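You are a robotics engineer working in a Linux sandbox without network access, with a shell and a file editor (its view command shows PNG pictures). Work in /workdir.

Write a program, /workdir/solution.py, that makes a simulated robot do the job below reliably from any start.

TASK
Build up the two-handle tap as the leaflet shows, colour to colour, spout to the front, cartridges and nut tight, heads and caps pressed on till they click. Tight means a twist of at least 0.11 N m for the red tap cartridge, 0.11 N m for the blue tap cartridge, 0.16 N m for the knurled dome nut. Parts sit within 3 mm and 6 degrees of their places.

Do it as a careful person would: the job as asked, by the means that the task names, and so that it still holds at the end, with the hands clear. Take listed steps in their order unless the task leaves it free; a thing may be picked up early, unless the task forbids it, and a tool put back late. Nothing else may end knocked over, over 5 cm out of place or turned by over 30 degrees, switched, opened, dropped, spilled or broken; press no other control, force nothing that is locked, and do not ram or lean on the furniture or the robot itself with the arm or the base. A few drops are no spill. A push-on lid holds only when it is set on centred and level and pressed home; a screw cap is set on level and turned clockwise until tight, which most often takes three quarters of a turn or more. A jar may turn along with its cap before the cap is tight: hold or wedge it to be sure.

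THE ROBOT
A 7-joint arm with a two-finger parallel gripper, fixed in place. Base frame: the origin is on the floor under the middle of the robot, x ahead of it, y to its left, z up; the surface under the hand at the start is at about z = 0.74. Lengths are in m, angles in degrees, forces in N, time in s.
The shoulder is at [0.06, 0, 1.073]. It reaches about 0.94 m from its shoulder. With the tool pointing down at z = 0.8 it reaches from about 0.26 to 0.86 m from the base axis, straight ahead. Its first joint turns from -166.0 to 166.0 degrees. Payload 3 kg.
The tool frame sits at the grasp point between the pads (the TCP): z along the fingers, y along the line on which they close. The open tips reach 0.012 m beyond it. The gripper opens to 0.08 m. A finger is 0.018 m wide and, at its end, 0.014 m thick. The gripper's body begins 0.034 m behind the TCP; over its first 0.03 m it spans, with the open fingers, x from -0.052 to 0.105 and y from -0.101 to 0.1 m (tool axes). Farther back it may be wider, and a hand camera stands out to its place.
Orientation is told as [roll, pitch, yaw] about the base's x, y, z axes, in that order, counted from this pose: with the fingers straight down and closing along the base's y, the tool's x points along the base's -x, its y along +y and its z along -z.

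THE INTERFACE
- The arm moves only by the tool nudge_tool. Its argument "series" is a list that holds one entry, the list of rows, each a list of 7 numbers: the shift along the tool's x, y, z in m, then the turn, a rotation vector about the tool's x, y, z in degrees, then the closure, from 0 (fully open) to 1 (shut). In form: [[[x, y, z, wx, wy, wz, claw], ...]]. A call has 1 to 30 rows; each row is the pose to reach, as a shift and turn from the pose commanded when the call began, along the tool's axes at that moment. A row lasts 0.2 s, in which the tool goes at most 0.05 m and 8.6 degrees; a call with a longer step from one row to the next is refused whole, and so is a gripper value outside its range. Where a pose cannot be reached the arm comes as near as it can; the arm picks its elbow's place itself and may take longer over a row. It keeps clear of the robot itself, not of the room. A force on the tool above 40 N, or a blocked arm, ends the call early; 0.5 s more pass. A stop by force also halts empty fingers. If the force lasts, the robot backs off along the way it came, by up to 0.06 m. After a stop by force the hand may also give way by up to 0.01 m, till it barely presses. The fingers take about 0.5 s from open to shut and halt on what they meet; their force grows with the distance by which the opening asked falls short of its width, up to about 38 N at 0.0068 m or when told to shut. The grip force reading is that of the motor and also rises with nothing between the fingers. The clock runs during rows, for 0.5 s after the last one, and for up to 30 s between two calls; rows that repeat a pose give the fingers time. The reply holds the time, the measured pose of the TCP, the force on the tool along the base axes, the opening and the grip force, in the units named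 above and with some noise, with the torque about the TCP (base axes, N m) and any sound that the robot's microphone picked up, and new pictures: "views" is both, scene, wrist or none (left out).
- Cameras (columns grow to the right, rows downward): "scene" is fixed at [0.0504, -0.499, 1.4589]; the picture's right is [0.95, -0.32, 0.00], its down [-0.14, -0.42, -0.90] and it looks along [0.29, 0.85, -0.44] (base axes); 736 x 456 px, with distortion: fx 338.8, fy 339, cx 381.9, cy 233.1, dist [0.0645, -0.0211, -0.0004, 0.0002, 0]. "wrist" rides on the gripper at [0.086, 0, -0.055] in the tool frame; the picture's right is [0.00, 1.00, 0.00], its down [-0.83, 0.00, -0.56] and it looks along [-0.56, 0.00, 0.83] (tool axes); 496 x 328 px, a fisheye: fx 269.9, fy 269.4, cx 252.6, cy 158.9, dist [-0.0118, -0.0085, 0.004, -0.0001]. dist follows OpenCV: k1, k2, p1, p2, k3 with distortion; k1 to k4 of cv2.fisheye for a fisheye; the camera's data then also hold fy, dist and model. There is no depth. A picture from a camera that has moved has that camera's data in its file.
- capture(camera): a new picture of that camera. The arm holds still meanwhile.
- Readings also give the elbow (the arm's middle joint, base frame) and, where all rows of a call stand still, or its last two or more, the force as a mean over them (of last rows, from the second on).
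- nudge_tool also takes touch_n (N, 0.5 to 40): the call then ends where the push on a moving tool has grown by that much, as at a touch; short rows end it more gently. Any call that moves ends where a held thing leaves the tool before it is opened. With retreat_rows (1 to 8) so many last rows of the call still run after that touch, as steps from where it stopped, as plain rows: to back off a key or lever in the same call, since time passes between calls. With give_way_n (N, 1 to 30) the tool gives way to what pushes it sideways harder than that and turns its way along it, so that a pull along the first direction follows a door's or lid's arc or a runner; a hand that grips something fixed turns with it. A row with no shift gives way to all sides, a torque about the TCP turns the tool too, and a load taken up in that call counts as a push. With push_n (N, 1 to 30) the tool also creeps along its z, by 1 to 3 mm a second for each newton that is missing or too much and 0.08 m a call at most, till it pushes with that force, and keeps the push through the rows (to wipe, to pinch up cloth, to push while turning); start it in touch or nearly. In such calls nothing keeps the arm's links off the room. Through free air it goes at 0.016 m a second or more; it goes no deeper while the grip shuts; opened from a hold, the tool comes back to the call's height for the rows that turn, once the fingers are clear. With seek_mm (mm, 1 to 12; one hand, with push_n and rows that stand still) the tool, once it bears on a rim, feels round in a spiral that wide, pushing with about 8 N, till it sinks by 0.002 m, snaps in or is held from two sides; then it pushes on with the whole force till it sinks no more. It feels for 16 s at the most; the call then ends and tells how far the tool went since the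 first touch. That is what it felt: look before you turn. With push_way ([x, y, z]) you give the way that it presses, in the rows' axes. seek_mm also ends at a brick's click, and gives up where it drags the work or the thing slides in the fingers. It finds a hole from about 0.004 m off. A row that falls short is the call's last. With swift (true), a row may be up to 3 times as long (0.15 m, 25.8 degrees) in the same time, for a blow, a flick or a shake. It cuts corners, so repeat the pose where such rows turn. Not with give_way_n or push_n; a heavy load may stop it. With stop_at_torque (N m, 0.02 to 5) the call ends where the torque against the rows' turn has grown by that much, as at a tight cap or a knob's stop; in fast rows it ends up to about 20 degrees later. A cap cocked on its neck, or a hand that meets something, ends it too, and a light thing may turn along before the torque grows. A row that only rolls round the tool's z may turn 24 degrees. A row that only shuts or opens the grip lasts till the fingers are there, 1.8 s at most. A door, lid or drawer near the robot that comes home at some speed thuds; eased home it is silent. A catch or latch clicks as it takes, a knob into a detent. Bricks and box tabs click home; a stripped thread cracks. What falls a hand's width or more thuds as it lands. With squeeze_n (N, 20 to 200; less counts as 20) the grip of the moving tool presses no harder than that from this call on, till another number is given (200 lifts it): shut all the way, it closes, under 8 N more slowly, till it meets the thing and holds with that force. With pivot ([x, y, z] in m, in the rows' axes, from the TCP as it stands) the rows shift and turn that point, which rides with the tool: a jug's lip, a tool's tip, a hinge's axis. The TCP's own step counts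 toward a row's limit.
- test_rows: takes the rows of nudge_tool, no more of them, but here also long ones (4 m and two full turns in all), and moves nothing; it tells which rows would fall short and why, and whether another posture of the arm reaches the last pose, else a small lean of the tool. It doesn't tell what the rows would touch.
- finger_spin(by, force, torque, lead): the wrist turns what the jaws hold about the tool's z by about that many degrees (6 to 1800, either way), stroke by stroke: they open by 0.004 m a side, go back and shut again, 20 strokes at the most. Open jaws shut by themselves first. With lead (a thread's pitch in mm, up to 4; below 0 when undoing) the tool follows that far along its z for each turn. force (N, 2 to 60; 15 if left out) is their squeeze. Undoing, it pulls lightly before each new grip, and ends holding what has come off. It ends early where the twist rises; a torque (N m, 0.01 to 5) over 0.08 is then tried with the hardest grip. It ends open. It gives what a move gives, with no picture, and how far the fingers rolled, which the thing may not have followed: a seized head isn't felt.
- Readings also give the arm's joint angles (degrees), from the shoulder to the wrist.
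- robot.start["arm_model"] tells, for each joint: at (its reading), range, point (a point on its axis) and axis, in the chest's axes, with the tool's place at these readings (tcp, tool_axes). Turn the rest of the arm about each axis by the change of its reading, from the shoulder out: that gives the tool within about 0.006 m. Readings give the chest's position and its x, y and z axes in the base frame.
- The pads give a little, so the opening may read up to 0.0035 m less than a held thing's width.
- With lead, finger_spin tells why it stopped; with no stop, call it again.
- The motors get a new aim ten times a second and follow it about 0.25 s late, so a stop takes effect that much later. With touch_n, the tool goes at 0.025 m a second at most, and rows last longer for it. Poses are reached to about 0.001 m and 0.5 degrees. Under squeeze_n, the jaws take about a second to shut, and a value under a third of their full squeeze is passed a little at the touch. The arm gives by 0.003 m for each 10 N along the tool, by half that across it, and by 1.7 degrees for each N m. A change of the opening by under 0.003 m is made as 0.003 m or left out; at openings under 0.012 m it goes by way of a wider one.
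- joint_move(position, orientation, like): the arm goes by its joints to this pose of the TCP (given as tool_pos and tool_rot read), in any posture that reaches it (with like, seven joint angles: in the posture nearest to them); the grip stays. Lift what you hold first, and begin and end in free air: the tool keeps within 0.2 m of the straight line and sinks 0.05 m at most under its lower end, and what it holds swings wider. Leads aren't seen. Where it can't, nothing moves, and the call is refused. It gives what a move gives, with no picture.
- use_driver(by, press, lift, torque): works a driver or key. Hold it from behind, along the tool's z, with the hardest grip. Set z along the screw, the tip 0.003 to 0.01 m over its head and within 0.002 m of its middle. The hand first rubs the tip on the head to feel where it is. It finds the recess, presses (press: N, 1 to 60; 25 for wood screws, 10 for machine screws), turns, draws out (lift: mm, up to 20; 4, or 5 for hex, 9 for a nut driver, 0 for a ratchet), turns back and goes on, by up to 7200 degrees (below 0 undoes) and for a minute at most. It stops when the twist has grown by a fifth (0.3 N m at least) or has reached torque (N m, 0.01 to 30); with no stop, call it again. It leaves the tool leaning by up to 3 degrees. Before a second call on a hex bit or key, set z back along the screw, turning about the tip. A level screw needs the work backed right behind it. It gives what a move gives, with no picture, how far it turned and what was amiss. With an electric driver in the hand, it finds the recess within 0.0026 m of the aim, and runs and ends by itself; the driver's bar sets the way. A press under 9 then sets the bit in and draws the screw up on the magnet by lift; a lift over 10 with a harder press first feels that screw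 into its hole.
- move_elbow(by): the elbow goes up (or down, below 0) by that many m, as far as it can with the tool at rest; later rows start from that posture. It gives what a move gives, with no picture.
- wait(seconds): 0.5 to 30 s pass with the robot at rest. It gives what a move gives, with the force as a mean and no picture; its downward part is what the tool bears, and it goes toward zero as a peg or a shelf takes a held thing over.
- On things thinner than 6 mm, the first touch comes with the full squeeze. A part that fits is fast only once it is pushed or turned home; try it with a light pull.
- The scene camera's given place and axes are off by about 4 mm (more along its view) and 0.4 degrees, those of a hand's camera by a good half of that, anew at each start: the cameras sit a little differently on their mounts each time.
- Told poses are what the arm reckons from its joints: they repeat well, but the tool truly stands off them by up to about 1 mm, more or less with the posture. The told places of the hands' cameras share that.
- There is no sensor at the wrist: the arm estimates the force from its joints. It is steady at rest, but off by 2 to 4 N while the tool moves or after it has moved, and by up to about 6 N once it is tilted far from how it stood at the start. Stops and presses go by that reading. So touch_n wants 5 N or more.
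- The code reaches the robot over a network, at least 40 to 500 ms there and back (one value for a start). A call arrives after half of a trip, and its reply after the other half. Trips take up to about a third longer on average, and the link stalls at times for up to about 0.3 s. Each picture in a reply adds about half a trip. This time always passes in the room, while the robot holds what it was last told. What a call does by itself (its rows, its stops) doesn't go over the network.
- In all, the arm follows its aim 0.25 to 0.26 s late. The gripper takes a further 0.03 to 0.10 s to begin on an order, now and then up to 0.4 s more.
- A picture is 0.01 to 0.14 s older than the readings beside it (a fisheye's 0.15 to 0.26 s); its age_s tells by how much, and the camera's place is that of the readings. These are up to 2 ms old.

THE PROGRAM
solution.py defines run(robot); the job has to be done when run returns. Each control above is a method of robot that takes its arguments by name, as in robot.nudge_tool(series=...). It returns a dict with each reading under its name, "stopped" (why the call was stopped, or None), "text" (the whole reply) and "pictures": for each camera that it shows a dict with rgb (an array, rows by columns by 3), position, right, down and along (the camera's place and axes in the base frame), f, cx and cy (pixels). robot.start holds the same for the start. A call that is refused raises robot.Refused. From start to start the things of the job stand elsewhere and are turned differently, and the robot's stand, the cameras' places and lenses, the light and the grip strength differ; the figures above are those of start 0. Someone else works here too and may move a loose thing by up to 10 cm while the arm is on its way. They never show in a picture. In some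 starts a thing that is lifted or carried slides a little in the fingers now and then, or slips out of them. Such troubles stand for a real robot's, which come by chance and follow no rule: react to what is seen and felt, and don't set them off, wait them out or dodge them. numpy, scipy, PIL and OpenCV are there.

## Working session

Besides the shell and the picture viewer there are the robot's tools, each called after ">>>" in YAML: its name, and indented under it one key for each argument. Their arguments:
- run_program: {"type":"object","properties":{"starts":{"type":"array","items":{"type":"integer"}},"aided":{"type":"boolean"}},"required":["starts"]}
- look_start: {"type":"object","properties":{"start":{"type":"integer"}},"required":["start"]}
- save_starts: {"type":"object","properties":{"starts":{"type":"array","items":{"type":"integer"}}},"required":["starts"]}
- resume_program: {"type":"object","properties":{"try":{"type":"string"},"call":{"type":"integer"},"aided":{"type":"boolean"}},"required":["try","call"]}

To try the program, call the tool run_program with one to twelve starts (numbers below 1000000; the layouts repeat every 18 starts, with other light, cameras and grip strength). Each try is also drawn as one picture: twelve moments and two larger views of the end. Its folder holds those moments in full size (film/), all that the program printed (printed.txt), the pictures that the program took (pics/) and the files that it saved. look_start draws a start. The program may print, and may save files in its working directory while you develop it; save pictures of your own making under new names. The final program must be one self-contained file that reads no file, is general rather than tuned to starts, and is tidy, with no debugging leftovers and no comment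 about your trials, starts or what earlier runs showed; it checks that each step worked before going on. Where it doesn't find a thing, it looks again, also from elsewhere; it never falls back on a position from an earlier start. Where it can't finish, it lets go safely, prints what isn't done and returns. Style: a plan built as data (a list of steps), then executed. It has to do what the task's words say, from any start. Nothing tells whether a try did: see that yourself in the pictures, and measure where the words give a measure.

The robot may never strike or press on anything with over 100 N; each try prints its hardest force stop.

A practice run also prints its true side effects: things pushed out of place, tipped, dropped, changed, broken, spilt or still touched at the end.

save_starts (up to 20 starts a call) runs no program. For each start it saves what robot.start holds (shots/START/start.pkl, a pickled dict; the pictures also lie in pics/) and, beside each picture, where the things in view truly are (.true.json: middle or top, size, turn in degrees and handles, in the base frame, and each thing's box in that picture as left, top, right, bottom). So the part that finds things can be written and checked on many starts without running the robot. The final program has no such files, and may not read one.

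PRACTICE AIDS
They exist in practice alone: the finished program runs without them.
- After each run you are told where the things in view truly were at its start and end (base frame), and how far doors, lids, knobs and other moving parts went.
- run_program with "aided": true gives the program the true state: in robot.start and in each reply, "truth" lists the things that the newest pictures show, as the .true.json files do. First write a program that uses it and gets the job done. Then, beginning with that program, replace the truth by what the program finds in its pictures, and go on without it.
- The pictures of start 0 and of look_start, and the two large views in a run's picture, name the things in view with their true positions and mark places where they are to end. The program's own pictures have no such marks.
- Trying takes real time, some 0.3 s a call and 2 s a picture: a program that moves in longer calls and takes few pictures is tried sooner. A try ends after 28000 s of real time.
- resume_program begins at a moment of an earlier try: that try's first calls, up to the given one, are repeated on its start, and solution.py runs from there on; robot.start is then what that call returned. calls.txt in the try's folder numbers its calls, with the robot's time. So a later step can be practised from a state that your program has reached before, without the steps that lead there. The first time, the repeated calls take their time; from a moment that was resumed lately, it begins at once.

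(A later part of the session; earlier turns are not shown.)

```bash
cd /workdir; cat src/35_parts* src/40_arm*
```

```text
# ---------------------------------------------------------------- the tap and its parts

TABLE = 0.74


def sleeve(inner, outer, height):
    return [(inner, 0), (outer, 0), (outer, height), (inner, height)]


BOSSES = [Lathe(sleeve(10, 15.7, 14.8), [1, 2, 3], [1], at=(u, 0, 44)) for u in (-90, 90)]
POST = Lathe([(0, 0), (10.7, 0), (10.7, 47.9), (9.3, 49.2), (5.5, 49.2), (5.5, 61.6), (4.7, 62.4), (0, 62.4)],
             [1, 2, 6], [1], at=(0, 0, 44))
MARKS = [Box((u - 18.3, -42.4, 18), (u + 18.3, -31.6, 18)) for u in (-90, 90)]
TAP = Shape(*BOSSES, POST, *MARKS)
TAP_BODY = Shape(*BOSSES, POST, Box((-140, -45, 0), (140, 45, 18)), Box((-118, -29, 18), (118, 29, 44)))


def patch(xs, ys, z):
    return np.array(list(itertools.product(xs, ys, [z])), float)


def stack(*points):
    return np.concatenate(points)


def sheath(path, radius):
    """Points round a line of points."""
    return stack(*(p + ring(radius, 0, 6) @ swing(Z, q - p).T for p, q in zip(path[:-1], path[1:])))


def lying(yaws, pitch=0, roll=0, low=0, high=0):
    """Ways to rest: axes, and the lowest and highest place of the origin."""
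    return [(turn(Z, yaw) @ turn(Y, pitch) @ turn(X, roll), low * MM, max(low, high) * MM) for yaw in yaws]


UPRIGHT = lying([0])
SLIDING, TURNING, TUMBLING = np.array([[1, 1, 0, 0, 0, 0], [1, 1, 0, 0, 0, 1], [1, 1, 1, 1, 1, 1]])


class Kind:
    """A kind of loose thing, and how it is told in pictures.

    probes are (colour, weight, points in mm); the very first point is the one searched for.
    freedom tells which shifts and turns of its pose are open.
    """

    def __init__(self, name, count, shape, probes, rests=UPRIGHT, freedom=SLIDING):
        self.name, self.count, self.shape, self.rests, self.freedom = name, count, shape, rests, freedom
        self.probes = [(colour, weight, np.array(points, float) * MM) for colour, weight, points in probes]
        low, high = shape.skin.min(0), shape.skin.max(0)
        self.middle, self.size = (low + high) / 2, np.linalg.norm(high - low) / 2
        self.changes = np.diag(np.repeat([3 * MM, 3 * MM / self.size], 3))[np.flatnonzero(freedom)]
        self.round = len(shape.pieces) == 1 and isinstance(shape.pieces[0], Lathe)
        self.ends = np.array([0 * Z, high[2] * Z] if self.round else [low, high])


BASE_RING = Kind(
    "base ring", 2, Shape(Lathe([(16.1, 0), (25, 0), (25, 6.5), (22.5, 8), (16.1, 8)], [0, 1, 2, 4], [1])),
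    [("grey", 1, ring(20, 8, 16)), ("table", 0.5, ring(8, 4, 6)), ("grey", -0.5, ring(31, 6, 12))])
GLIDE_RING = Kind(
    "glide ring", 2, Shape(Lathe(sleeve(11.3, 18, 5), [0, 1, 2, 3], [1])),
    [("grey", 1, ring(14.6, 4, 12)), ("table", 0.5, ring(4, 4, 4)), ("grey", -0.5, ring(23, 4, 12))])
SHROUD = Kind(
    "shroud", 2, Shape(Lathe([(19, 0), (20.5, 0), (20, 18), (18, 25), (13.2, 32), (7.8, 32), (7.8, 28)], [1, 4, 5], [1, 2, 3])),
    [("grey", 1, ring(11, 32, 12)), ("dark", 0.5, ring(3, 32, 4)), ("grey", -0.5, ring(25, 28, 12))])
NUT = Kind(
    "dome nut", 1, Shape(Lathe([(0, 0), (18, 0), (18, 14), (15.7, 19), (9, 22.5), (0, 23.5)], [1, 2], [1, 2])),
    [("grey", 1.5, stack(ring(3, 20, 3), ring(11, 20, 9))), ("dark", -0.5, ring(3, 24, 4)), ("grey", -0.5, ring(22, 20, 12))])
HEAD_SHAPE = Shape(Lathe([(0, 0), (22, 0), (22, 25), (19, 28), (8.8, 28), (8.8, 21), (0, 21)], [1, 3, 4], [1],
                         marks=[(22, 15.3), (22, 23.3)]))
CAP_SHAPE = Shape(Lathe([(0, 0), (7.6, 0), (7.6, 6.6), (11, 6.6), (11, 12.8), (6, 14.2), (0, 14.5)], [1, 3, 4], [1, 3]))
CARTRIDGE_SHAPE = Shape(Lathe([(0, 0), (9.3, 0), (9.3, 13.5), (12, 13.5), (12, 16), (10.3, 16), (10.3, 29.5), (7.1, 29.5),
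                               (7.1, 40), (4, 40), (4, 53.5), (0, 53.5)], [1, 3, 4, 7, 8, 10], [1, 5, 7, 9]))
HEAD, CAP, CARTRIDGE = {}, {}, {}
for hue, other in (("red", "blue"), ("blue", "red")):
    HEAD[hue] = Kind(f"{hue} head", 1, HEAD_SHAPE, [
        ("grey", 1.3, stack(ring(17, 28, 12), ring(4, 28, 3))), ("grey", -0.5, ring(28, 28, 12)),
        (hue, 1, ring(22, 20, 16)), (other, -1, ring(22, 20, 16))])
    CAP[hue] = Kind(f"{hue} cap", 1, CAP_SHAPE, [
        (hue, 1.5, stack(ring(2, 12, 2), ring(7, 12, 8))), (hue, -1, ring(16, 12, 12))])
    CARTRIDGE[hue] = Kind(f"{hue} cartridge", 1, CARTRIDGE_SHAPE, [
        ("brass", 1, line((0, 0, 20), (0, 0, 14), 3)), (hue, 1.5, line((0, 0, 33), (0, 0, 37), 3)),
        (other, -1.5, line((0, 0, 33), (0, 0, 37), 3)), ("brass", 0.3, line((0, 0, 46), (0, 0, 51), 3)),
        ("brass", -0.5, stack(ring(17, 20, 6), ring(13, 40, 6)))],
        lying([0], low=3) + lying(range(0, 360, 10), 102, low=14.6), TURNING)

SPOUT_PATH = np.array([(18, 0, 19), (40, 0, 19), (136, 0, 68), (160.3, 0, 68), (167.5, 0, 53.5), (167.5, 0, 47)])
SPOUT = Kind(
    "spout", 1, Shape(Lathe(sleeve(11.5, 18, 39), [0, 1, 2, 3], [1]), Tube(SPOUT_PATH, 8.5),
                      Lathe(sleeve(0, 10.2, 18), [1], [1], at=(167.5, 0, 29))),
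    [("grey", 1.1, stack([(88, 0, 43.5)], line(*SPOUT_PATH[1:3], 12), SPOUT_PATH[3:], [(28, 0, 19)])),
     ("grey", 0.4, stack(ring(14, 36, 8), ring(8, 20, 3))),
     ("grey", -0.7, sheath(line(*SPOUT_PATH[1:3], 25), 18))],
    [rest for way in ((0, 0, 14), (12, 0, 4), (17, 0, 18), (14, 25, 8, 20), (14, -25, 8, 20), (2, 80, 12, 24), (2, -80, 12, 24))
     for rest in lying(range(0, 360, 6), *way)], TUMBLING)
BLOCK = Kind(
    "valve block", 1, Shape(Box((-50, -28, 0), (50, 28, 16))),
    [("wood", 1.5, stack(patch([0], [0], 16), patch([-44, -15, 15, 44], [-22, 22], 16))),
     ("wood", -1, stack(patch([-40, 0, 40], [-37, 37], 16), patch([-59, 59], [-20, 0, 20], 16)))],
    lying(range(0, 180, 6)), TURNING)
REST = Kind(
    "spout rest", 1, Shape(Box((-30, -77, 0), (30, 106, 14)), Box((-22, -106, 0), (22, -77, 46)),
                           Lathe(sleeve(0, 9.5, 18), [2], [1], at=(0, 82, 14))),
    [("wood", 1.5, stack(patch([-23, 23], range(0, 101, 33), 12), patch([-23, 23], [-35, -70], 12), patch([-15, 15], [-85, -100], 44))),
     ("wood", -1, stack(patch([-39, 39], range(-100, 101, 40), 12), patch([-20, 20], [115], 12)))],
    lying(range(0, 360, 5)), TURNING)
LEAFLET = Kind(
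    "leaflet", 1, Shape(Box((-210, 0, 0), (210, 328, 0), spacing=10)),
    [("table", 1, patch([-190, -160, 160, 190], [-4], 6)), ("table", 1, patch([-222, 222], [0, 15], 0)),
     ("table", -1, patch(range(-200, 201, 50), [12], 0)), ("table", -1, patch([-200, 200], [12, 30, 60], 0))],
    lying(range(-20, 21, 2), roll=54), TURNING)
KINDS = [BLOCK, REST, SPOUT, BASE_RING, GLIDE_RING, SHROUD, NUT, *CARTRIDGE.values(), *HEAD.values(), *CAP.values()]


# ---------------------------------------------------------------- the arm

DOWN = np.diag([-1.0, 1.0, -1.0])
SHOULDER = np.array([0.06, 0.0, 1.073])
OPEN = 0.08
TOUCH = 8
CAMERA, CAMERA_LOOK = np.array([0.086, 0, -0.055]), unit([-0.56, 0, 0.83])


def hand(yaw, pitch=0.0, roll=0.0):
    """Tool axes. The camera looks along the heading yaw; a pitch below 0 lifts its look."""
    return Rotation.from_euler("xyz", [roll, pitch, yaw], degrees=True).as_matrix() @ DOWN


def rotation_vector(R):
    return Rotation.from_matrix(R).as_rotvec()


def dot(a, b):
    return np.sum(a * b, -1)


def yaw_of(p, R):
    """The yaw of tool poses, counted on through the range of the last joint, and that range's middle."""
    middle = np.degrees(np.arctan2(p[..., 1], p[..., 0] - SHOULDER[0])) + 45
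    yaw = np.degrees(np.arctan2(-R[..., 1, 0] - R[..., 0, 1], R[..., 1, 1] - R[..., 0, 0]))
    return middle + wrap(yaw - middle), middle


def lean_and_spin(tool):
    """The tool's axes as a lean from straight down and a yaw."""
    return rotation_vector(swing(-Z, tool.axis)), yaw_of(tool.p, tool.R)[0]


def between(a, b, step, spin):
    """Poses from a (left out) to b, at most step and spin apart."""
    (lean_a, yaw_a), (lean_b, yaw_b) = lean_and_spin(a), lean_and_spin(b)
    degrees = np.hypot(np.degrees(np.linalg.norm(lean_b - lean_a)), yaw_b - yaw_a) * (1 + 0.2 * np.linalg.norm(lean_a + lean_b))
    count = int(max(1, np.ceil(np.linalg.norm(b.p - a.p) / step), np.ceil(degrees / spin)))
    return [Pose(a.p + (b.p - a.p) * t, twist(lean_a + (lean_b - lean_a) * t) @ hand(yaw_a + (yaw_b - yaw_a) * t))
            for t in np.arange(1, count + 1) / count]


def wrist_centre(p, R):
    """Where the forearm ends when it leans toward the shoulder."""
    axis = R[..., 2]
    flange = p - 0.207 * axis
    home = SHOULDER - flange
    return flange + 0.088 * unit(home - dot(home, axis)[..., None] * axis)


def strain(p, R):
    """How awkward tool poses are for the arm: 0 at ease, infinite out of reach."""
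    upper, fore, axis = 0.3266, 0.3928, R[..., 2]
    wrist = wrist_centre(p, R) - SHOULDER
    span = np.linalg.norm(wrist, axis=-1)
    dip = (np.arcsin(-wrist[..., 2] / span) + np.radians(12.1)
           + np.arccos(np.clip((span ** 2 + fore ** 2 - upper ** 2) / (2 * span * fore), -1, 1)))
    under = -unit(wrist * [1, 1, 0]) * np.sin(dip)[..., None] - Z * np.cos(dip)[..., None]
    bend = np.degrees(np.arcsin(np.clip(dot(axis, under), -1, 1)))
    lean = np.degrees(np.arccos(np.clip(-axis[..., 2], -1, 1)))
    yaw, middle = yaw_of(p, R)
    cost = (lean / 25 + 2 * ramp(lean, 50, 72) + ((yaw - middle + 20) / 130) ** 2 + 2 * ramp(bend, 5, -30)
            + 0.6 * ramp(abs(span - 0.456), 0.225, 0.257))
    able = (span > 0.2) & (span < 0.713) & (abs(yaw - middle) < 140) & (bend > -30) & (lean < 72)
    return np.where(able, cost, np.inf)


def reachable(tool):
    return strain(tool.p, tool.R) < np.inf


def viewpoint(target, yaw, pitch, distance):
    """The tool pose from which the hand's camera looks at the target."""
    R = hand(yaw, pitch)
    return Pose(target - R @ (CAMERA + distance * CAMERA_LOOK), R)


class Arm:
    """The robot's controls, in terms of poses in the base frame.

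    tool is the measured pose and aim the commanded one, which rows start from.
    """

    def __init__(self, robot):
        self.robot, self.opening, self.camera, self.snaps = robot, OPEN, Camera(), 0
        self.read(robot.start)

    def read(self, reply, aim=None):
        roll, pitch, yaw = reply["tool_rot"]
        self.tool = Pose(reply["tool_pos"], hand(yaw, pitch, roll))
        self.width, self.force = reply["gripper_width"], np.array(reply["wrist_force"])
        self.torque, self.text = np.array(reply["wrist_torque"]), reply["text"]
        self.stopped = reply["stopped"] or ("out of reach" if "out of reach" in self.text else None)
        self.snaps += any(word in str(reply.get("heard")) for word in ("snap", "click"))
        self.aim = aim if aim and not self.stopped else self.tool

    def rows(self, poses):
        steps = [self.aim.inverse() @ pose for pose in poses]
        claw = float(np.clip(1 - self.opening / OPEN, 0, 1))
        return [[*s.p.tolist(), *np.degrees(rotation_vector(s.R)).tolist(), claw] for s in steps]

    def follow(self, poses, **options):
        """Runs through the poses, a row each; false where a call was stopped."""
        for i in range(0, len(poses), 30):
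            part = poses[i:i + 30]
            self.read(self.robot.nudge_tool(series=[self.rows(part)], **options), part[-1])
            if self.stopped:
                return False
        return True

    def can(self, *poses):
        """Whether the joints allow the way through the poses."""
        way = [pose for a, b in zip((self.aim,) + poses, poses) for pose in between(a, b, 0.3, 50)]
        try:
            return "fall short" not in self.robot.test_rows(series=[self.rows(way)])["text"]
        except self.robot.Refused:
            return False

    def trust(self, share):
        """In free air the measured pose tells where the commanded one has drifted to."""
        off = self.aim.inverse() @ self.tool
        self.aim = self.aim @ Pose(share * off.p, twist(share * rotation_vector(off.R)))

    def move(self, *poses, step=0.04, spin=8.0, **options):
        """Goes in straight lines through the poses."""
        way = []
        for a, b in zip((self.aim,) + poses, poses):
            way += way[-1:] + between(a, b, step, spin)
        done = self.follow(way, **options)
        self.trust(0.4)
        return done

    def settle(self, pose, within=0.35 * MM):
        """Steps up and back until the joints' friction leaves the tool straight over the pose."""
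        for _ in range(5):
            if np.linalg.norm((self.tool.p - pose.p)[:2]) < within or self.stopped:
                break
            self.follow([pose.raised(1.5 * MM), pose, pose], touch_n=TOUCH)
            self.trust(0.6)

    def grip(self, opening, **options):
        self.opening = min(opening, OPEN)
        self.follow([self.aim], **options)

    def push(self, force, rows=8, **options):
        """Presses straight down."""
        self.follow([self.aim] * rows, push_n=force, push_way=(-self.aim.R[2]).tolist(), **options)
        self.aim = self.tool

    def pause(self, seconds=0.5):
        self.read(self.robot.wait(seconds=seconds), self.aim)

    def look(self):
        self.pause()
        return View(self.robot.capture(camera="wrist")["pictures"]["wrist"], self.camera, self.tool, self.width)
```

```bash
cd /workdir; cat src/50_tap* src/55_find* src/60_scene*
```

```text
# ---------------------------------------------------------------- finding the tap

def tap_colour_spots():
    """(colour, weight, points in the tap's frame) by which the bare tap is known."""
    turns = np.arange(4) * np.pi / 2
    spots = [("brass", 1.0, [(u + 12 * np.cos(t), 12 * np.sin(t), z) for t in turns for z in (49, 57)])
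             for u in (-90, 90)]
    spots += [("brass", 1.5, [(a, a, z) for a in (-4, 4) for z in (54, 69, 84, 99)]),
              ("red", 1.0, [(-90 + u, -37, 18) for u in (-12, 0, 12)]),
              ("blue", 0.7, [(90 + u, -37, 18) for u in (-12, 0, 12)]),
              ("dark", 1.0, [(u, -43, 18) for u in (-130, -50, -20, 20, 50, 130)]
               + [(u, v, 18) for u in (-133, 133) for v in (-20, 20)])]
    return [(colour, weight, np.array(points) * MM) for colour, weight, points in spots]


def guess_tap(views):
    """Rough poses of the tap from its colours, each with its merit, the best first."""
    spots = tap_colour_spots()
    maps = [{colour: cv2.GaussianBlur(cv2.dilate(view.layer(colour), np.ones((3, 3))), (0, 0), 1)
             for colour, _, _ in spots} for view in views]

    def merit(tries):
        c, s = np.cos(tries[:, 2:]), np.sin(tries[:, 2:])
        total = np.zeros((len(views), len(tries)))
        for colour, weight, points in spots:
            u, v, z = points.T
            places = np.stack([tries[:, :1] + c * u - s * v, tries[:, 1:2] + s * u + c * v, TABLE + z + 0 * c], -1)
            for i, view in enumerate(views):
                total[i] += weight * sample(maps[i][colour], view.project(places)).mean(1)
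        return (total.max(0) + total.sum(0)) / 2

    seeds = np.concatenate([view.on_level(view.blobs("brass"), TABLE + 0.05) for view in views])
    tries = np.array([(x - u * np.cos(t), y - u * np.sin(t), t) for x, y, _ in seeds if np.hypot(x, y) < 1.1
                      for u in (-0.09, 0.09) for t in np.radians(np.arange(0, 360, 4))])
    if not len(tries):
        return []
    tries = tries[np.argsort(-merit(tries))[:20]]
    moves = np.array(list(itertools.product((-1, 0, 1), repeat=3))) * [MM, MM, 0.01]
    for size in (8, 4, 4, 2, 2, 1, 1):
        near = tries[:, None] + size * moves
        tries = near[np.arange(len(near)), merit(near.reshape(-1, 3)).reshape(len(near), -1).argmax(1)]
    found = []
    for worth, (x, y, t) in sorted(zip(merit(tries), tries.tolist()), reverse=True):
        pose = Pose([x, y, TABLE], turn(Z, np.degrees(t)))
        if all(np.linalg.norm(pose.at(0.1 * X) - other.at(0.1 * X)) > 0.04 for _, other in found):
            found.append((worth, pose))
    return found


def calibrate(views, guess):
    """The tap's pose and the hand's camera, from views of the tap, and the worst agreement."""
    def mount_of(x):
        return Pose(x[4:7], twist(x[7:10]))

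    def tap_of(x):
        return guess.turned(twist(x[3] * Z)).shifted(x[:3])

    def place(x, view):
        return view.pose @ (view.told @ mount_of(x)).inverse() @ tap_of(x)

    spread = [0.005, 0.005, 0.001, 0.02, 0.003, 0.003, 0.004, 0.005, 0.005, 0.005]
    results = []
    for reaches in ((10, 7, 5, 3, 2, 1.5, 1.5, 1.5), (5, 5, 4, 3, 2, 1.5, 1.5, 1.5)):
        x = fit(TAP, views, place, spread, reaches)
        results.append((min(agreement(TAP, place(x, view), view)[0] for view in views), x))
    worst, x = max(results, key=lambda result: result[0])
    before = tap_of(x).at(np.array(list(itertools.product(np.arange(-0.2, 0.2, 0.01), np.arange(-0.2, -0.06, 0.01), [0]))))
    tints = np.concatenate([view.read("tint", before)[view.read("free", before) > 0.99] for view in views])
    return tap_of(x), Camera(mount_of(x), np.median(tints, 0)[:2]), worst


# ---------------------------------------------------------------- finding the loose things

class Volume:
    """The colours that several views give to the cells of a box over the table.

    'solid' is low where any view sees the table through the cell.
    """

    CELL = np.array([2, 2, 4]) * MM
    COLOURS = ("table", "grey", "wood", "brass", "red", "blue", "dark")

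    def __init__(self, views, frame, low, high, height=0.1):
        self.frame, self.low = frame, np.array([*low, 0])
        rough = np.ceil((np.subtract(high, low)) / (4 * self.CELL[:2])).astype(int)
        ticks = [self.low[i] + (np.arange(rough[i]) * 4 + 1.5) * self.CELL[i] for i in (0, 1)]
        ground = np.stack([*np.meshgrid(*ticks, indexing="ij"), np.zeros(rough)], -1)
        size = (4 * rough[::-1]).tolist()
        stacks = [np.dstack([view.layer(c) for c in self.COLOURS] + [np.ones(view.rgb.shape[:2], np.float32)])
                  * view.layer("free")[..., None] for view in views]
        levels = []
        for z in np.arange(0, height + MM, self.CELL[2]):
            points, total, through = frame.at(ground + z * Z), 0, 0
            for view, colours in zip(views, stacks):
                sight = view.pose.p - points
                worth = ramp(unit(sight)[..., 2], 0.35, 0.6) * ramp(np.linalg.norm(sight, axis=-1), 0.6, 0.35)
                px = cv2.resize(view.project(points).astype(np.float32), size)
                seen = cv2.remap(colours, px, None, cv2.INTER_LINEAR)
                through = np.maximum(through, seen[..., 0])
                total = total + seen * cv2.resize(worth.astype(np.float32), size)[..., None]
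            mean = total[..., :-1] / (total[..., -1:] + 0.05)
            solid = (1 - through) * (total[..., -1] > 0.3)
            levels.append((np.dstack([mean, solid]) * 255).astype(np.uint8))
        self.cells = dict(zip(self.COLOURS + ("solid",), np.stack(levels, 2).transpose(3, 0, 1, 2).copy()))
        self.shape = self.cells["solid"].shape

    def index(self, points):
        """Cell numbers of points given in the volume's frame."""
        index = np.rint((points - self.low) / self.CELL).astype(np.int32)
        return tuple(np.clip(index[..., i], 0, self.shape[i] - 1) for i in range(3))

    def footprint(self, points, margin):
        """The cells of the ground plan under the given points, widened by margin."""
        plan = np.zeros(self.shape[:2], np.uint8)
        cells = np.rint((self.frame.local(points) - self.low) / self.CELL).astype(np.int32)
        cv2.fillConvexPoly(plan, cv2.convexHull(cells[:, 1::-1].copy()), 1)
        return cv2.distanceTransform(1 - plan, cv2.DIST_L2, 3) * self.CELL[0] <= margin

    def table_corners(self):
        """The corners of the part of the table that the volume covers."""
        plan = cv2.morphologyEx((self.cells["table"][..., 0] > 128).astype(np.uint8), cv2.MORPH_OPEN, np.ones((5, 5)))
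        _, labels, stats, _ = cv2.connectedComponentsWithStats(plan)
        large = 1 + np.flatnonzero(stats[1:, cv2.CC_STAT_AREA] > 0.1 * stats[1:, cv2.CC_STAT_AREA].max())
        corners = cv2.boxPoints(cv2.minAreaRect(np.argwhere(np.isin(labels, large)).astype(np.float32)))
        return self.frame.at(self.low + np.pad(corners, ((0, 0), (0, 1))) * self.CELL)

    def clutter(self, allowed):
        """Points on upright blocks that enclose whatever else stands where allowed[u, v] is true."""
        solid = (self.cells["solid"] > 128) & allowed[..., None]
        plan = cv2.morphologyEx(solid[..., 1:6].any(2).astype(np.uint8), cv2.MORPH_OPEN, np.ones((3, 3)))
        count, labels, stats, _ = cv2.connectedComponentsWithStats(cv2.morphologyEx(plan, cv2.MORPH_CLOSE, np.ones((5, 5))))
        points = [np.zeros((0, 3))]
        for k in range(1, count):
            if stats[k, cv2.CC_STAT_AREA] > 40:
                top = np.flatnonzero(solid[labels == k].sum(0) > 8).max(initial=1) * self.CELL[2]
                outline = max(cv2.findContours((labels == k).astype(np.uint8), cv2.RETR_EXTERNAL, cv2.CHAIN_APPROX_NONE)[0], key=len)
                rim, lid = outline[::3, 0, ::-1], np.argwhere(labels[::4, ::4] == k) * 4
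                points += [np.pad(cells * self.CELL[:2], ((0, 0), (0, 1)), constant_values=z)
                           for cells, z in [(lid, top)] + [(rim, z) for z in np.arange(top, 0, -0.01)]]
        return self.frame.at(self.low + np.concatenate(points))

    def merit(self, kind, p, R):
        """How well the colours suit things at the places p with the axes R, in the volume's frame."""
        return sum(weight * self.cells[colour][self.index(p[..., None, :] + points @ np.swapaxes(R, -1, -2))].mean(-1)
                   for colour, weight, points in kind.probes) / 255

    def search(self, kind, allowed, wanted):
        """The likeliest poses of a kind of thing, where allowed[u, v] is true, with their merits."""
        colour, _, (anchor, *_) = kind.probes[0]
        cells = self.cells[colour][::2, ::2] * allowed[::2, ::2, None]
        strong = cells > 140
        if len(kind.rests) > 100:
            strong &= cells > cv2.blur(self.cells[colour][::2, ::2], (11, 11)) + 50.0
        seeds = self.low + np.argwhere(strong) * [2, 2, 1] * self.CELL
        places, axes, merits = [], [], []
        for R, low, high in kind.rests:
            p = seeds - R @ anchor
            p = p[(p[:, 2] > low - 2.1 * MM) & (p[:, 2] < high + 2.1 * MM)]
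            p[:, 2] = np.clip(p[:, 2], low, high)
            merit = self.merit(kind, p, R)
            best = np.argsort(-merit)[:2000 // len(kind.rests) + 10]
            places += list(p[best])
            axes += [R] * len(best)
            merits += list(merit[best])
        if not places:
            return []
        merits = np.array(merits)
        ends = np.array(places)[:, None] + kind.ends @ np.swapaxes(axes, 1, 2)
        found = []
        while len(found) < wanted and merits.max() > 0.4:
            k = merits.argmax()
            found.append(self.climb(kind, Pose(places[k], axes[k])))
            merits[np.linalg.norm(ends - ends[k], axis=-1).max(1) < 0.01 + 0.15 * kind.size] = 0
        return found

    def climb(self, kind, pose):
        dice = np.random.default_rng(0)
        for size in np.array([4, 4, 3, 3, 2, 2, 1.5, 1]) * MM:
            change = dice.normal(size=(250, 6)) * kind.freedom * size
            R = Rotation.from_rotvec(change[:, 3:] / kind.size * [2, 2, 1]).as_matrix() @ pose.R
            p = pose.at(kind.middle) + change[:, :3] - R @ kind.middle
            merit = self.merit(kind, p, R)
            best = np.argsort(-merit)[:8]
            mean = Rotation.from_matrix(R[best]).mean().as_matrix()
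            pose = Pose((p + R @ kind.middle)[best].mean(0) - mean @ kind.middle, mean)
        return float(self.merit(kind, pose.p, pose.R)), self.frame @ pose


def best_views(kind, pose, views, count=4):
    """The views that show a thing largest and with the least of it hidden."""
    points = pose.at(kind.shape.skin[::max(1, len(kind.shape.skin) // 60)])
    worths = []
    for view in views:
        sight = view.pose.p - pose.at(kind.middle)
        share = np.mean(view.read("free", points) > 0.99)
        worths.append((share > 0.3) * share ** 2 * ramp(unit(sight)[2], 0.3, 0.7) / np.linalg.norm(sight))
    return [views[k] for k in np.argsort(worths)[::-1][:count] if worths[k] > 0.4 * max(worths)]


def refine(kind, pose, views, changes=None, reaches=(4, 3, 2, 1.5, 1.5)):
    """The pose near the given one in which the thing's edges lie on the pictures', and their agreement.

    changes are the shifts and turns, six numbers each and of their likely size, that the pose may need.
    """
    changes = kind.changes if changes is None else np.array(changes)

    def place(x, view=None):
        change = x @ changes
        return pose.turned(twist(change[3:]), pose.at(kind.middle)).shifted(change[:3])

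    if not views:
        return pose, 0.0
    pose = place(fit(kind.shape, views, place, np.ones(len(changes)), reaches))
    scores, shares = np.array([agreement(kind.shape, pose, view) for view in views]).T
    return pose, float(scores @ shares / (shares.sum() + 0.05))


class Thing:
    """One thing in the room. It is loose until it is on the tap."""

    def __init__(self, kind, pose):
        self.kind, self.pose, self.loose = kind, pose, True

    @property
    def middle(self):
        return self.pose.at(self.kind.middle)

    @property
    def skin(self):
        return self.pose.at(self.kind.shape.skin)

    def overlaps(self, other):
        a, b = sorted((self, other), key=lambda thing: thing.kind.size)
        if {a.kind, b.kind} == {SPOUT, REST} or b.kind is BLOCK and a.kind in CARTRIDGE.values():
            return False
        apart = cKDTree(b.skin).query(a.skin[::3])[0]
        return np.mean(apart < 4 * MM) > 0.3 or b.kind.round and np.linalg.norm(a.middle - b.middle) < 0.6 * b.kind.size


def detect(volume, views, wanted, allowed, known=()):
    """Things of the wanted kinds (a kind is listed as often as it is wanted), the clearest first."""
    tries = []
    for kind in dict.fromkeys(wanted):
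        for merit, pose in volume.search(kind, allowed, wanted.count(kind) + 4):
            pose, fits = refine(kind, pose, best_views(kind, pose, views))
            if merit > 1.0 and merit + fits > 1.55:
                tries.append((min(merit, 1.5) + fits, Thing(kind, pose)))
    wanted, found = list(wanted), []
    for _, thing in sorted(tries, key=lambda t: -t[0]):
        if thing.kind in wanted and not any(thing.overlaps(other) for other in (*known, *found)):
            wanted.remove(thing.kind)
            found.append(thing)
    return found


# ---------------------------------------------------------------- the room and what the hand may touch

def hand_boxes(width):
    """Boxes round the hand, in the tool frame, each widened by the room that it wants."""
    w = width / MM / 2
    fingers = [((-9.5, w, -6), (9.5, w + 14.5, 12), 0.5), ((-10, w + 5, -14), (10, w + 22, -6), 1.5),
               ((-11, w + 10, -34), (11, w + 27, -14), 2)]
    boxes = fingers + [((a[0], -b[1], a[2]), (b[0], -a[1], b[2]), room) for a, b, room in fingers] + [
        ((-21, -102, -50), (21, 102, -33), 1.5), ((-34, -104, -105), (36, 104, -47), 3),
        ((-52, -22, -72), (-20, 17, -43), 2), ((78, -14, -75), (95, 14, -47), 3),
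        ((70, -15, -100), (105, 15, -55), 3), ((30, -20, -110), (80, 20, -72), 3),
        ((-45, -45, -150), (45, 45, -105), 5), ((-58, -58, -280), (58, 58, -150), 8)]
    return np.array([(np.subtract(a, room), np.add(b, room)) for a, b, room in boxes]) * MM


class Hull:
    """Boxes that move together, each given by its lowest and highest corner."""

    def __init__(self, boxes):
        low, high = np.array(boxes, np.float32).transpose(1, 2, 0)[..., None]
        self.middles, self.halves = (low + high) / 2, (high - low) / 2
        self.low, self.high = low.min(1), high.max(1)
        self.corners = np.array([corner for box in boxes for corner in itertools.product(*np.transpose(box))])

    def gap(self, pose, points, far):
        """The least distance of the points from the boxes, up to far; below 0 inside."""
        q = np.float32(pose.R.T) @ np.asarray(points, np.float32).T - np.float32(pose.p @ pose.R)[:, None]
        q = q[:, np.all((q > self.low - far) & (q < self.high + far), 0)]
        x, y, z = np.abs(q[:, None] - self.middles) - self.halves
        return float(np.maximum(np.maximum(x, y), z).min(initial=far))


@functools.cache
def hand_hull(width):
    return Hull(hand_boxes(width))


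@functools.cache
def load_hull(kind):
    return Hull([(skin.min(0), skin.max(0)) for skin in (piece.skin() for piece in kind.shape.pieces)])


class Obstacles:
    """Points and walls to keep clear of, over a floor. A wall is (point, normal toward the free side)."""

    FAR, WRIST = 0.02, 0.068

    def __init__(self, points, walls, floor):
        self.points, self.floor = np.asfortranarray(points, np.float32), floor
        self.normals = np.array([normal for _, normal in walls]).reshape(-1, 3)
        self.offsets = np.array([point @ normal for point, normal in walls])

    def gap(self, pose, hull, over_floor=0.0):
        """The room round a hull. It has to keep over_floor above the floor."""
        corners = pose.at(hull.corners)
        if corners[:, 2].min() < self.floor + over_floor:
            return -1.0
        walls = (corners @ self.normals.T - self.offsets).min(initial=1)
        return walls if walls < 0 else min(walls, hull.gap(pose, self.points, self.FAR))

    def hand_gap(self, tool, width, over_floor=0.0):
        gap = self.gap(tool, hand_hull(round(width, 4)), over_floor)
        if gap < 0 or tool.axis[2] < -0.95:
            return gap
        wrist = wrist_centre(tool.p, tool.R)
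        nearest = np.linalg.norm(self.points - wrist, axis=1).min(initial=wrist[2] - self.floor)
        return min(gap, nearest - self.WRIST)


class Scene:
    """The tap, the table with its walls, the things on it and the clutter that is no part of the job."""

    AREA = (-0.52, -0.36), (0.52, 0.32)

    def __init__(self, tap):
        self.tap, self.sides, self.walls, self.leaflet, self.things = tap, [], [], [], []
        self.clutter = np.zeros((0, 3))

    def update(self, views):
        """Maps anew all that isn't on the tap."""
        volume = Volume(views, self.tap, *self.AREA)
        if not self.sides:
            self.corners = volume.table_corners()
            self.sides = [((a + b) / 2, unit(self.corners.mean(0) - (a + b) / 2))
                          for a, b in zip(self.corners, np.roll(self.corners, 1, 0))]
            self.walls = sorted(self.sides, key=lambda side: np.linalg.norm(side[0] - SHOULDER))[1:]
        behind = volume.footprint(self.tap.at(patch([-0.3, 0.3], [0.04, 0.2], 0)), 0)
        self.leaflet = detect(volume, views, [LEAFLET], behind) or self.leaflet
        free = volume.footprint(self.corners, 0) & ~volume.footprint(self.tap.at(TAP_BODY.skin), 0)
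        for leaflet in self.leaflet:
            free &= ~volume.footprint(leaflet.skin, 0.004)
        self.things = [thing for thing in self.things if not thing.loose]
        self.things += detect(volume, views, self.missing(), free, self.things)
        middle = self.corners.mean(0)
        free &= volume.footprint(middle + [0.97, 0.97, 1] * (self.corners - middle), 0)
        for thing in (*self.things, *self.leaflet):
            free &= ~volume.footprint(thing.skin, 0.01 + 0.1 * min(thing.kind.size, 0.15))
        self.clutter = volume.clutter(free)

    def missing(self):
        return [kind for kind in KINDS for _ in range(kind.count - sum(thing.kind is kind for thing in self.things))]

    def loose(self, kind):
        return [thing for thing in self.things if thing.kind is kind and thing.loose]

    def obstacles(self, without=(), also=()):
        things = [thing for thing in (*self.leaflet, *self.things, *also) if thing not in without]
        points = np.concatenate([self.tap.at(TAP_BODY.skin), self.clutter] + [thing.skin for thing in things])
        return Obstacles(points, self.walls, self.tap.p[2])
```

```bash
cd /workdir; cat src/65_grips* src/70_builder*
```

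```text
# ---------------------------------------------------------------- grips

class Handle:
    """A round stretch of a thing that the pads can pinch. They keep beyond its start, by one of the slides.

    A rough handle holds the thing well enough to move it, but not to fit it.
    """

    def __init__(self, start, end, width, slides=(0,), rough=False, cost=0):
        self.points = line(start, end, 0.5) * MM
        self.axis = unit(np.subtract(end, start))
        self.width, self.slides, self.rough, self.cost = width * MM, np.array(slides) * MM, rough, cost

    def tools(self, pose):
        """Places and axes of the tool round the handle, and the points that the pads should cover."""
        points, axis = pose.at(self.points), pose.R @ self.axis
        level = unit(np.cross(axis, Z if abs(axis[2]) < 0.999 else pose.p - SHOULDER))
        spin, pitch, slide = combinations(np.radians(range(0, 360, 10)), np.radians(range(-180, 180, 5)), self.slides)
        y = level * np.cos(spin) + np.cross(axis, level) * np.sin(spin)
        z = np.cross(y, axis) * np.sin(pitch) - axis * np.cos(pitch)
        p = points[0] + axis * (slide + 12 * MM * abs(np.cos(pitch)) + 9.5 * MM * abs(np.sin(pitch)))
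        return p, np.stack([np.cross(y, z), y, z], -1), points


class Ends:
    """The two ends of a slim thing that lies; pinching them gets it out of a slot."""

    rough, cost = True, 1

    def __init__(self, length, width):
        self.length, self.width = length * MM, width * MM

    def tools(self, pose):
        tip, along = pose.at(self.length * Z), unit(pose.axis * [1, 1, 0]) * (abs(pose.axis[2]) < 0.5)
        way, skew, pitch, aside = combinations([-1, 1], [-0.12, 0, 0.12], np.radians(range(-30, 31, 5)), range(-6, 7, 3))
        along = unit(along + skew * np.cross(along, Z))
        y, across = along * way, np.cross(along, Z)
        z = across * np.sin(pitch) - Z * np.cos(pitch)
        p = tip - along * (self.width / 2 - MM) + across * aside * MM
        return p, np.stack([np.cross(y, z), y, z], -1), line(tip - 2 * MM * Z, tip + 4 * MM * Z, 0.5 * MM)


def combinations(*ranges):
    return [column.reshape(-1, 1) for column in np.meshgrid(*ranges)]


def waist(low, high, width, **options):
    return Handle((0, 0, low), (0, 0, high), width, **options)


HANDLES = {BASE_RING: [waist(1.5, 6.5, 50)], GLIDE_RING: [waist(1.5, 5, 36)], SHROUD: [waist(11, 19, 41)],
           NUT: [waist(2.5, 14, 36)],
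           SPOUT: [waist(18, 39, 36), waist(29, 39, 36, cost=3), Handle(*SPOUT_PATH[1:3], 17, range(0, 81, 16), True),
                   Handle(*SPOUT_PATH[2:4], 17, rough=True)]}
for hue in ("red", "blue"):
    HANDLES.update({HEAD[hue]: [waist(7, 25, 44)], CAP[hue]: [waist(7.7, 12.8, 22)],
                    CARTRIDGE[hue]: [waist(18, 29.5, 21, slides=(0, 2, 4)), waist(31, 40, 14.2, slides=(0, 2), rough=True),
                                     waist(12, 1, 18.6, rough=True), Ends(53.5, 55.5)]})
BALANCE = {SPOUT: np.array([72, 0, 38]) * MM}
TABLE_ROOM = 0.7 * MM

Grip = namedtuple("Grip", "cost tool handle opening")
Goal = namedtuple("Goal", "cost pose")


def grips(thing, handles, spare, floor):
    """The ways to hold a thing where it lies, with the jaws wider than it by spare; the cheapest first."""
    found = []
    for handle in handles:
        p, R, points = handle.tools(thing.pose)
        p, R, back = np.repeat(p, 2, 0), np.repeat(R, 2, 0), np.tile([0, 3 * MM], len(p))
        y, opening = R[..., 1], handle.width + spare
        lowest = p[:, 2] + (R[:, 2] @ hand_hull(opening).corners.T).min(1)
        up = unit(Z - y * y[:, 2:])
        p = p + up * (back + np.maximum(TABLE_ROOM + floor - lowest, 0) / (up[:, 2] + 1e-6))[:, None]
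        cost = strain(p, R) + 2 * abs(y[:, 2]) + 0.2 * back / MM
        p, R, cost = (a[cost < np.inf] for a in (p, R, cost))
        on_pad = (points - p[:, None]) @ R / MM
        depth = np.minimum(9.5 - abs(on_pad[..., 0]), 8.75 - abs(on_pad[..., 2] - 3.25))
        bite = 0.5 * ramp(depth, 0, 3).sum(1)
        lever = np.linalg.norm((p - thing.pose.at(BALANCE.get(thing.kind, thing.kind.middle)))[:, :2], axis=1)
        cost = cost + handle.cost + 3 / (bite + 0.1) + handle.rough * (1 + lever / 0.025)
        found += [Grip(cost[k], Pose(p[k], R[k]), handle, opening) for k in np.flatnonzero(bite > 0.8)]
    return sorted(found, key=lambda grip: grip.cost)


def off(tool, by=0.025):
    """The pose from which the open fingers slide straight onto their place."""
    return tool.shifted(by * unit(Z - tool.R[:, 1] * tool.R[2, 1]))


def access(tool, opening, obstacles, own):
    """The cost of coming down to a tool pose round a thing with the skin own; infinite if it is barred."""
    least = Obstacles.FAR
    for pose in (tool, off(tool, 0.012), *(off(tool).raised(z) for z in (0, 0.025, 0.05, 0.09))):
        least = min(least, obstacles.hand_gap(pose, opening))
        if least < 0 or hand_hull(opening).gap(pose, own, 0.0) < 0 or not reachable(pose):
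            return np.inf
    return 2 * ramp(least, 6 * MM, 0) + 0.5 * ramp(least, 15 * MM, 0)


def transfers(thing, goals, obstacles, rough=False):
    """Pairs of a grip and a goal with which the hand can move the thing there, the cheapest first."""
    handles = [handle for handle in HANDLES[thing.kind] if rough or not handle.rough]
    options = [grip._replace(cost=grip.cost + extra) for spare, extra in ((10 * MM, 0), (5 * MM, 1))
               for grip in grips(thing, handles, spare, obstacles.floor)]
    if not goals or not options:
        return
    goal_costs = np.array([goal.cost for goal in goals])
    goal_p, goal_R = np.array([goal.pose.p for goal in goals]), np.array([goal.pose.R for goal in goals])
    skin, tie, known = thing.skin, itertools.count(), {}
    queue = [(grip.cost, next(tie), grip, None, None) for grip in options]
    heapq.heapify(queue)
    while queue:
        cost, _, grip, choices, goal = heapq.heappop(queue)
        held = thing.pose.inverse() @ grip.tool
        if goal:
            yield cost, grip, goal
        elif choices is None:
            p, R = goal_p + goal_R @ held.p, goal_R @ held.R
            costs = goal_costs + strain(p, R)
            costs[p[:, 2] + (R[:, 2] @ hand_hull(grip.opening).corners.T).min(1) < obstacles.floor] = np.inf
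            if costs.min() < np.inf:
                closed = hand_hull(grip.handle.width + 2 * MM).gap(grip.tool, skin, 0.0) >= 0
                costs += cost + (access(grip.tool, grip.opening, obstacles, skin) if closed else np.inf)
                choices = [(costs[k], goals[k]) for k in np.argsort(costs)[:60] if costs[k] < np.inf]
        else:
            (_, goal), *choices = choices
            tool = goal.pose @ held
            key = grip.handle, *np.rint([*tool.p * 2000, *tool.R.ravel() * 50])
            if key not in known:
                known[key] = access(tool, grip.handle.width + 6 * MM, obstacles, goal.pose.at(thing.kind.shape.skin))
            cost += known[key]
            if cost < np.inf:
                heapq.heappush(queue, (cost, next(tie), grip, None, goal))
        if choices:
            heapq.heappush(queue, (choices[0][0], next(tie), grip, choices, None))


def spots(scene, thing, attitude, obstacles, count=3):
    """Goals on free and handy parts of the table for a thing with these axes, turned any way."""
    kind, ground = thing.kind, cKDTree(obstacles.points[::3, :2])
    places = scene.tap.at(patch(np.arange(-0.36, 0.37, 0.02), np.arange(-0.24, 0.05, 0.02), 0))
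    handy = (abs(np.linalg.norm((places - SHOULDER)[:, :2], axis=1) - 0.58) / 0.15
             + np.linalg.norm(places - thing.middle, axis=1))
    stands, goals = kind.round and attitude[2, 2] > 0.99, []
    for yaw in range(0, 360, 10 if stands else 30):
        R = turn(Z, yaw) @ attitude
        skin = (kind.shape.skin - kind.middle) @ R.T
        if not goals or not stands:
            outline = places[:, None] + skin[cv2.convexHull(np.float32(skin[:, :2]), returnPoints=False)[::2, 0]]
            outline = np.concatenate([outline, (outline + np.roll(outline, 1, 1)) / 2, places[:, None]], 1)
            room = ground.query(outline[..., :2], distance_upper_bound=0.08)[0].min(1)
            inside = np.min([(outline - point) @ normal for point, normal in scene.sides], (0, 2))
            costs = handy + 4 * ramp(np.minimum(room, inside + 0.02), 0.06, 0.015)
            best = []
            for k in np.argsort(costs):
                if min(room[k], inside[k]) > 0.015 and all(np.linalg.norm(places[k] - places[j]) > 0.07 for j in best):
                    best.append(k)
        goals += [Goal(costs[k], Pose(places[k] - R @ kind.middle - Z * skin[:, 2].min(), R)) for k in best[:count]]
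    return goals


def ease(thing, goals, obstacles):
    """The cost of the best way to fit a thing at one of the goals."""
    return next(transfers(thing, goals, obstacles), [np.inf])[0]


def shoves(thing, obstacles):
    """Ways to push a thing over the table with the shut fingers: (cost, first tool pose, shift)."""
    skin, near, hull = thing.skin, cKDTree(obstacles.points), hand_hull(0.0)
    tight = min(near.query(skin)[0].min(), 3 * MM) - MM
    for bearing, length in itertools.product(range(0, 360, 5), (0.025, 0.045, 0.07)):
        way = turn(Z, bearing) @ X
        path = np.linspace(0, length, 6)[:, None] * way
        if near.query(skin[::2] + path[:, None])[0].min() < tight:
            continue
        rear, found = skin[np.argmin(skin @ way)], []
        for yaw, pitch, aside in itertools.product((0, 90, 180, 270), (0, -10, 10), range(-9, 10, 3)):
            R = hand(bearing + yaw, pitch)
            tips = hull.corners[:8] @ R.T
            tips = np.concatenate([tips, hull.corners[24:32] @ R.T])
            place = rear - way * (np.max(tips @ way) + 3 * MM) + aside * MM * np.cross(Z, way)
            tool = Pose([*place[:2], obstacles.floor + 1.5 * MM - tips[:, 2].min()], R)
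            found.append((float(strain(tool.p, tool.R)) + abs(aside) / 5 + length / 0.02, tool))
        for cost, tool in sorted(found, key=lambda option: option[0]):
            cost += access(tool, 0.0, obstacles, skin)
            if cost < np.inf and all(obstacles.hand_gap(tool.shifted(shift), 0.0) >= 0 for shift in path):
                yield cost + 3 * (1 - abs(thing.pose.axis @ way)), tool, way * length
                break


# ---------------------------------------------------------------- moving about and handling things

class Trouble(Exception):
    """Something did not go as planned; the message tells what."""


Way = namedtuple("Way", "cost thing grip goal")


class Worker:
    """Moves the hand through the scene, looks at things, takes them and puts them down.

    load is the thing in the hand and hold its pose in the tool frame.
    """

    CLEAR, HEADROOM = 0.012, 0.062
    TAP_VIEWS = [(-60, 0, 0.22), (0, 12, 0.2), (45, 0, 0.2), (30, -20, 0.22), (-30, -20, 0.22)]
    TABLE_VIEWS = [(0.25, -0.05, -70, 5, 0.36), (0.25, -0.05, -15, 5, 0.36), (0.22, -0.12, -45, 28, 0.33),
                   (0, -0.17, 0, 25, 0.33), (-0.22, -0.17, 0, 25, 0.33), (-0.33, -0.1, 60, 15, 0.36),
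                   (-0.33, 0.08, 35, 12, 0.39), (-0.3, 0.08, -10, 22, 0.39), (-0.3, -0.06, -55, 10, 0.38),
                   (-0.1, -0.1, 0, 0, 0.38), (0, 0, 0, 0, 0.3)]

    def __init__(self, robot):
        self.arm, self.scene, self.load, self.hold, self.surveys = Arm(robot), None, None, None, 0

    def must(self, done, what):
        if not done:
            raise Trouble(f"{what} ({self.arm.stopped})" if self.arm.stopped else what)

    def room(self, tool, obstacles):
        """The gap round the hand and its load in flight."""
        gap = obstacles.hand_gap(tool, max(self.arm.opening, self.arm.width), self.HEADROOM)
        if self.load and gap > 0:
            gap = min(gap, obstacles.gap(tool @ self.hold, load_hull(self.load.kind), self.HEADROOM))
        return gap if reachable(tool) else -1.0

    def above(self, tool, obstacles):
        """The lowest pose straight over this one from which the hand can fly."""
        poses = [tool.raised(z) for z in np.arange(0, 0.2, 0.01)]
        return poses[np.argmax([min(self.room(pose, obstacles), self.CLEAR) // MM for pose in poses])]

    def route(self, start, end, obstacles):
        """The corners of a free way, or None."""
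        clear = max(0, min(self.CLEAR, self.room(start, obstacles), self.room(end, obstacles)) - MM)
        out = unit((self.scene.tap.p - SHOULDER) * [1, 1, 0])
        detours = [[], [Pose(SHOULDER + 0.5 * out, hand(heading(out) + 25))]]
        ways = [([end], max(clear, Obstacles.FAR - MM))]
        for detour, z in itertools.product(detours, np.arange(min(start.p[2], end.p[2]), TABLE + 0.42, 0.03)):
            high = [Pose([*pose.p[:2], z], pose.R) for pose in (start, *detour, end)]
            ways.append((high[int(z < start.p[2] + MM):len(high) - (z < end.p[2] + MM)] + [end], clear))
        asked = 0
        for corners, least in ways:
            poses = [pose for a, b in zip([start] + corners, corners) for pose in between(a, b, 0.015, 7)]
            if asked < 8 and all(self.room(pose, obstacles) >= least for pose in poses):
                asked += 1
                if self.arm.can(start, *corners):
                    return corners
        return None

    def goto(self, goal):
        """Feels its way up, flies over the goal and feels its way down to it."""
        arm, obstacles = self.arm, self.scene.obstacles([self.load])
        start, end = self.above(arm.aim, obstacles), self.above(goal, obstacles)
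        corners = self.route(start, end, obstacles)
        self.must(corners, "there is no free way")
        if start.p[2] > arm.aim.p[2] + MM:
            self.must(arm.move(start, touch_n=2.5 * TOUCH), "the hand could not rise")
        for corner in corners:
            self.must(arm.move(corner), "the hand was stopped in flight")
        if end.p[2] > goal.p[2] + MM:
            self.must(arm.move(goal, touch_n=TOUCH), "the hand met something on its way down")

    def look_at(self, target, yaw, pitch, distance):
        """A view of the target from about the given side, in a list; empty where the hand can't get there."""
        obstacles = self.scene.obstacles()
        for lifted in range(0, 40, 5):
            tool = viewpoint(target, yaw, pitch - lifted, distance)
            if self.room(tool, obstacles) >= self.CLEAR and self.arm.can(tool):
                self.goto(tool)
                return [self.arm.look()]
        return []

    def find_tap(self):
        """Finds the tap and calibrates the hand's camera on it."""
        arm = self.arm
        home, views = arm.aim, [View(picture) for picture in arm.robot.start["pictures"].values()]
        for yaw in (0, 60, -60, 120):
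            if yaw:
                arm.move(Pose(home.p, hand(yaw, -15)), touch_n=2 * TOUCH)
                views.append(arm.look())
            for _, guess in guess_tap(views)[:2]:
                tools = [viewpoint(guess.at(0.05 * Z), heading(guess.R[:, 1]), pitch, 0.3) for pitch in (0, -10, -20)]
                tools = [tool for tool in tools if reachable(tool)]
                if not tools or not arm.move(tools[0], touch_n=2 * TOUCH):
                    continue
                close = [arm.look()]
                merit, guess = (guess_tap(close) or [(0, None)])[0]
                if merit > 5:
                    self.scene = Scene(guess)
                    for side, pitch, distance in self.TAP_VIEWS:
                        close += self.look_at(guess.at(0.05 * Z), heading(guess.R[:, 1]) + side, pitch, distance)
                    self.scene.tap, arm.camera, worst = calibrate(close, guess_tap(close[:3])[0][1])
                    if worst > 0.45:
                        return
        raise Trouble("the tap was not found")

    def survey(self):
        """Maps the table, from somewhat other places each time."""
        tap, views = self.scene.tap, []
        aside = (0, 14, -14, 7, -7)[self.surveys % 5]
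        self.surveys += 1
        self.arm.grip(OPEN)
        for u, v, side, pitch, distance in self.TABLE_VIEWS:
            views += self.look_at(tap.at([u, v, 0]), heading(tap.R[:, 1]) + side + aside, pitch, distance)
        self.scene.update(views)

    def locate(self, thing, views):
        """Corrects the pose of a thing from close views."""
        pose, fits = refine(thing.kind, thing.pose, views, reaches=(8, 6, 4, 3, 2, 1.5, 1.5))
        self.must(fits > 0.2, f"the {thing.kind.name} is not where it was")
        thing.pose = pose

    def inspect(self, thing):
        """Views of a thing from several sides, by which its pose is corrected."""
        views = []
        for side in (-50, 10, 70):
            views += self.look_at(thing.middle, heading(thing.middle - SHOULDER) + side, 10, 0.15 + thing.kind.size)
        self.locate(thing, views)
        return views

    def choose(self, things, goals, rough=False):
        """The best way to bring one of the things to one of the goals; its cost is infinite if there is none."""
        ways = [zip(transfers(thing, goals, self.scene.obstacles([thing]), rough), itertools.repeat(thing)) for thing in things]
        for (cost, grip, goal), thing in itertools.islice(heapq.merge(*ways, key=lambda way: way[0][0]), 30):
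            there = goal.pose @ thing.pose.inverse() @ grip.tool
            if self.arm.can(grip.tool.raised(0.07), grip.tool, grip.tool.raised(0.07), there.raised(0.07), there):
                return Way(cost, thing, grip, goal)
        return Way(np.inf, things[0], None, None)

    def take(self, thing, grip, views=()):
        """Looks at the thing once more from over its grip, and grips it."""
        arm, views, held = self.arm, list(views), thing.pose.inverse() @ grip.tool
        arm.grip(grip.opening)
        obstacles = self.scene.obstacles()
        ahead = self.above(grip.tool.shifted(0.09 * Z - 0.045 * grip.tool.R[:, 0]), obstacles)
        for tool in (ahead, self.above(off(grip.tool), obstacles)):
            if tool is not ahead or self.room(tool, obstacles) >= self.CLEAR:
                self.goto(tool)
                views.append(arm.look())
                self.locate(thing, views)
        tool = thing.pose @ held
        tool = tool.raised(max(0, obstacles.floor + TABLE_ROOM - tool.at(hand_hull(grip.opening).corners)[:, 2].min()))
        self.must(arm.move(off(tool).raised(0.01), off(tool), tool.shifted((off(tool).p - tool.p) / 4), touch_n=TOUCH)
                  and arm.move(tool, step=3 * MM, touch_n=TOUCH), f"the fingers met something over the {thing.kind.name}")
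        arm.settle(tool)
        arm.grip(0, squeeze_n=200)
        self.must(abs(arm.width - grip.handle.width + 1.5 * MM) < 4 * MM, f"the fingers missed the {thing.kind.name}")
        self.load, self.hold = thing, arm.tool.inverse() @ thing.pose
        self.hold.p[1] = held.inverse().p[1]
        self.first_sight = self.sight_load()

    def sight_load(self):
        """The load's pose in the hand as a picture shows it."""
        view, kind = self.arm.look(), self.load.kind
        x, y, z = view.tool.R.T
        changes = [(*3 * MM * x, 0, 0, 0), (*3 * MM * z, 0, 0, 0), (0, 0, 0, *0.05 * y)]
        pose, fits = refine(kind, view.tool @ self.hold, [view], changes, (12, 8, 5, 3, 2, 1.5, 1.5))
        return view.tool.inverse() @ pose

    def check_hold(self):
        """Makes sure that the load is still in the hand, and allows for how it has slid."""
        self.must(self.arm.width > 0.008, f"the {self.load.kind.name} slipped out")
        slid = self.sight_load() @ self.first_sight.inverse()
        print("  slid", self.load.kind.name, (slid.at(self.hold.p) - self.hold.p) / MM, np.degrees(rotation_vector(slid.R)))

    def let_go(self):
        """Opens the fingers a little and draws them off what they held."""
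        arm = self.arm
        if self.load:
            self.load.pose, self.load = arm.tool @ self.hold, None
        arm.grip(arm.width + 8 * MM)
        self.must(arm.move(off(arm.aim), touch_n=2 * TOUCH), "the fingers could not get clear")

    def put_down(self, pose):
        """Sets the load on the table."""
        tool = pose @ self.hold.inverse()
        self.goto(tool.raised(0.012))
        self.arm.move(tool.raised(-MM), step=3 * MM, touch_n=TOUCH - 2)
        thing = self.load
        self.let_go()
        thing.pose = pose

    def shove(self, thing, goals):
        """Pushes a thing to where it can be gripped and brought to one of the goals."""
        arm, obstacles = self.arm, self.scene.obstacles([thing])
        for _, tool, shift in sorted(shoves(thing, obstacles), key=lambda shove: shove[0])[:12]:
            if next(transfers(Thing(thing.kind, thing.pose.shifted(shift)), goals, obstacles, True), None) and arm.can(tool):
                arm.grip(0, squeeze_n=20)
                self.goto(tool)
                arm.move(tool.shifted(shift + 3 * MM * unit(shift)), step=4 * MM, touch_n=TOUCH)
                arm.move(arm.aim.shifted(-3 * MM * unit(shift)), touch_n=TOUCH)
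                thing.pose = thing.pose.shifted(arm.tool.p - tool.p)
                return
        raise Trouble(f"the {thing.kind.name} can't be gripped where it lies")
```

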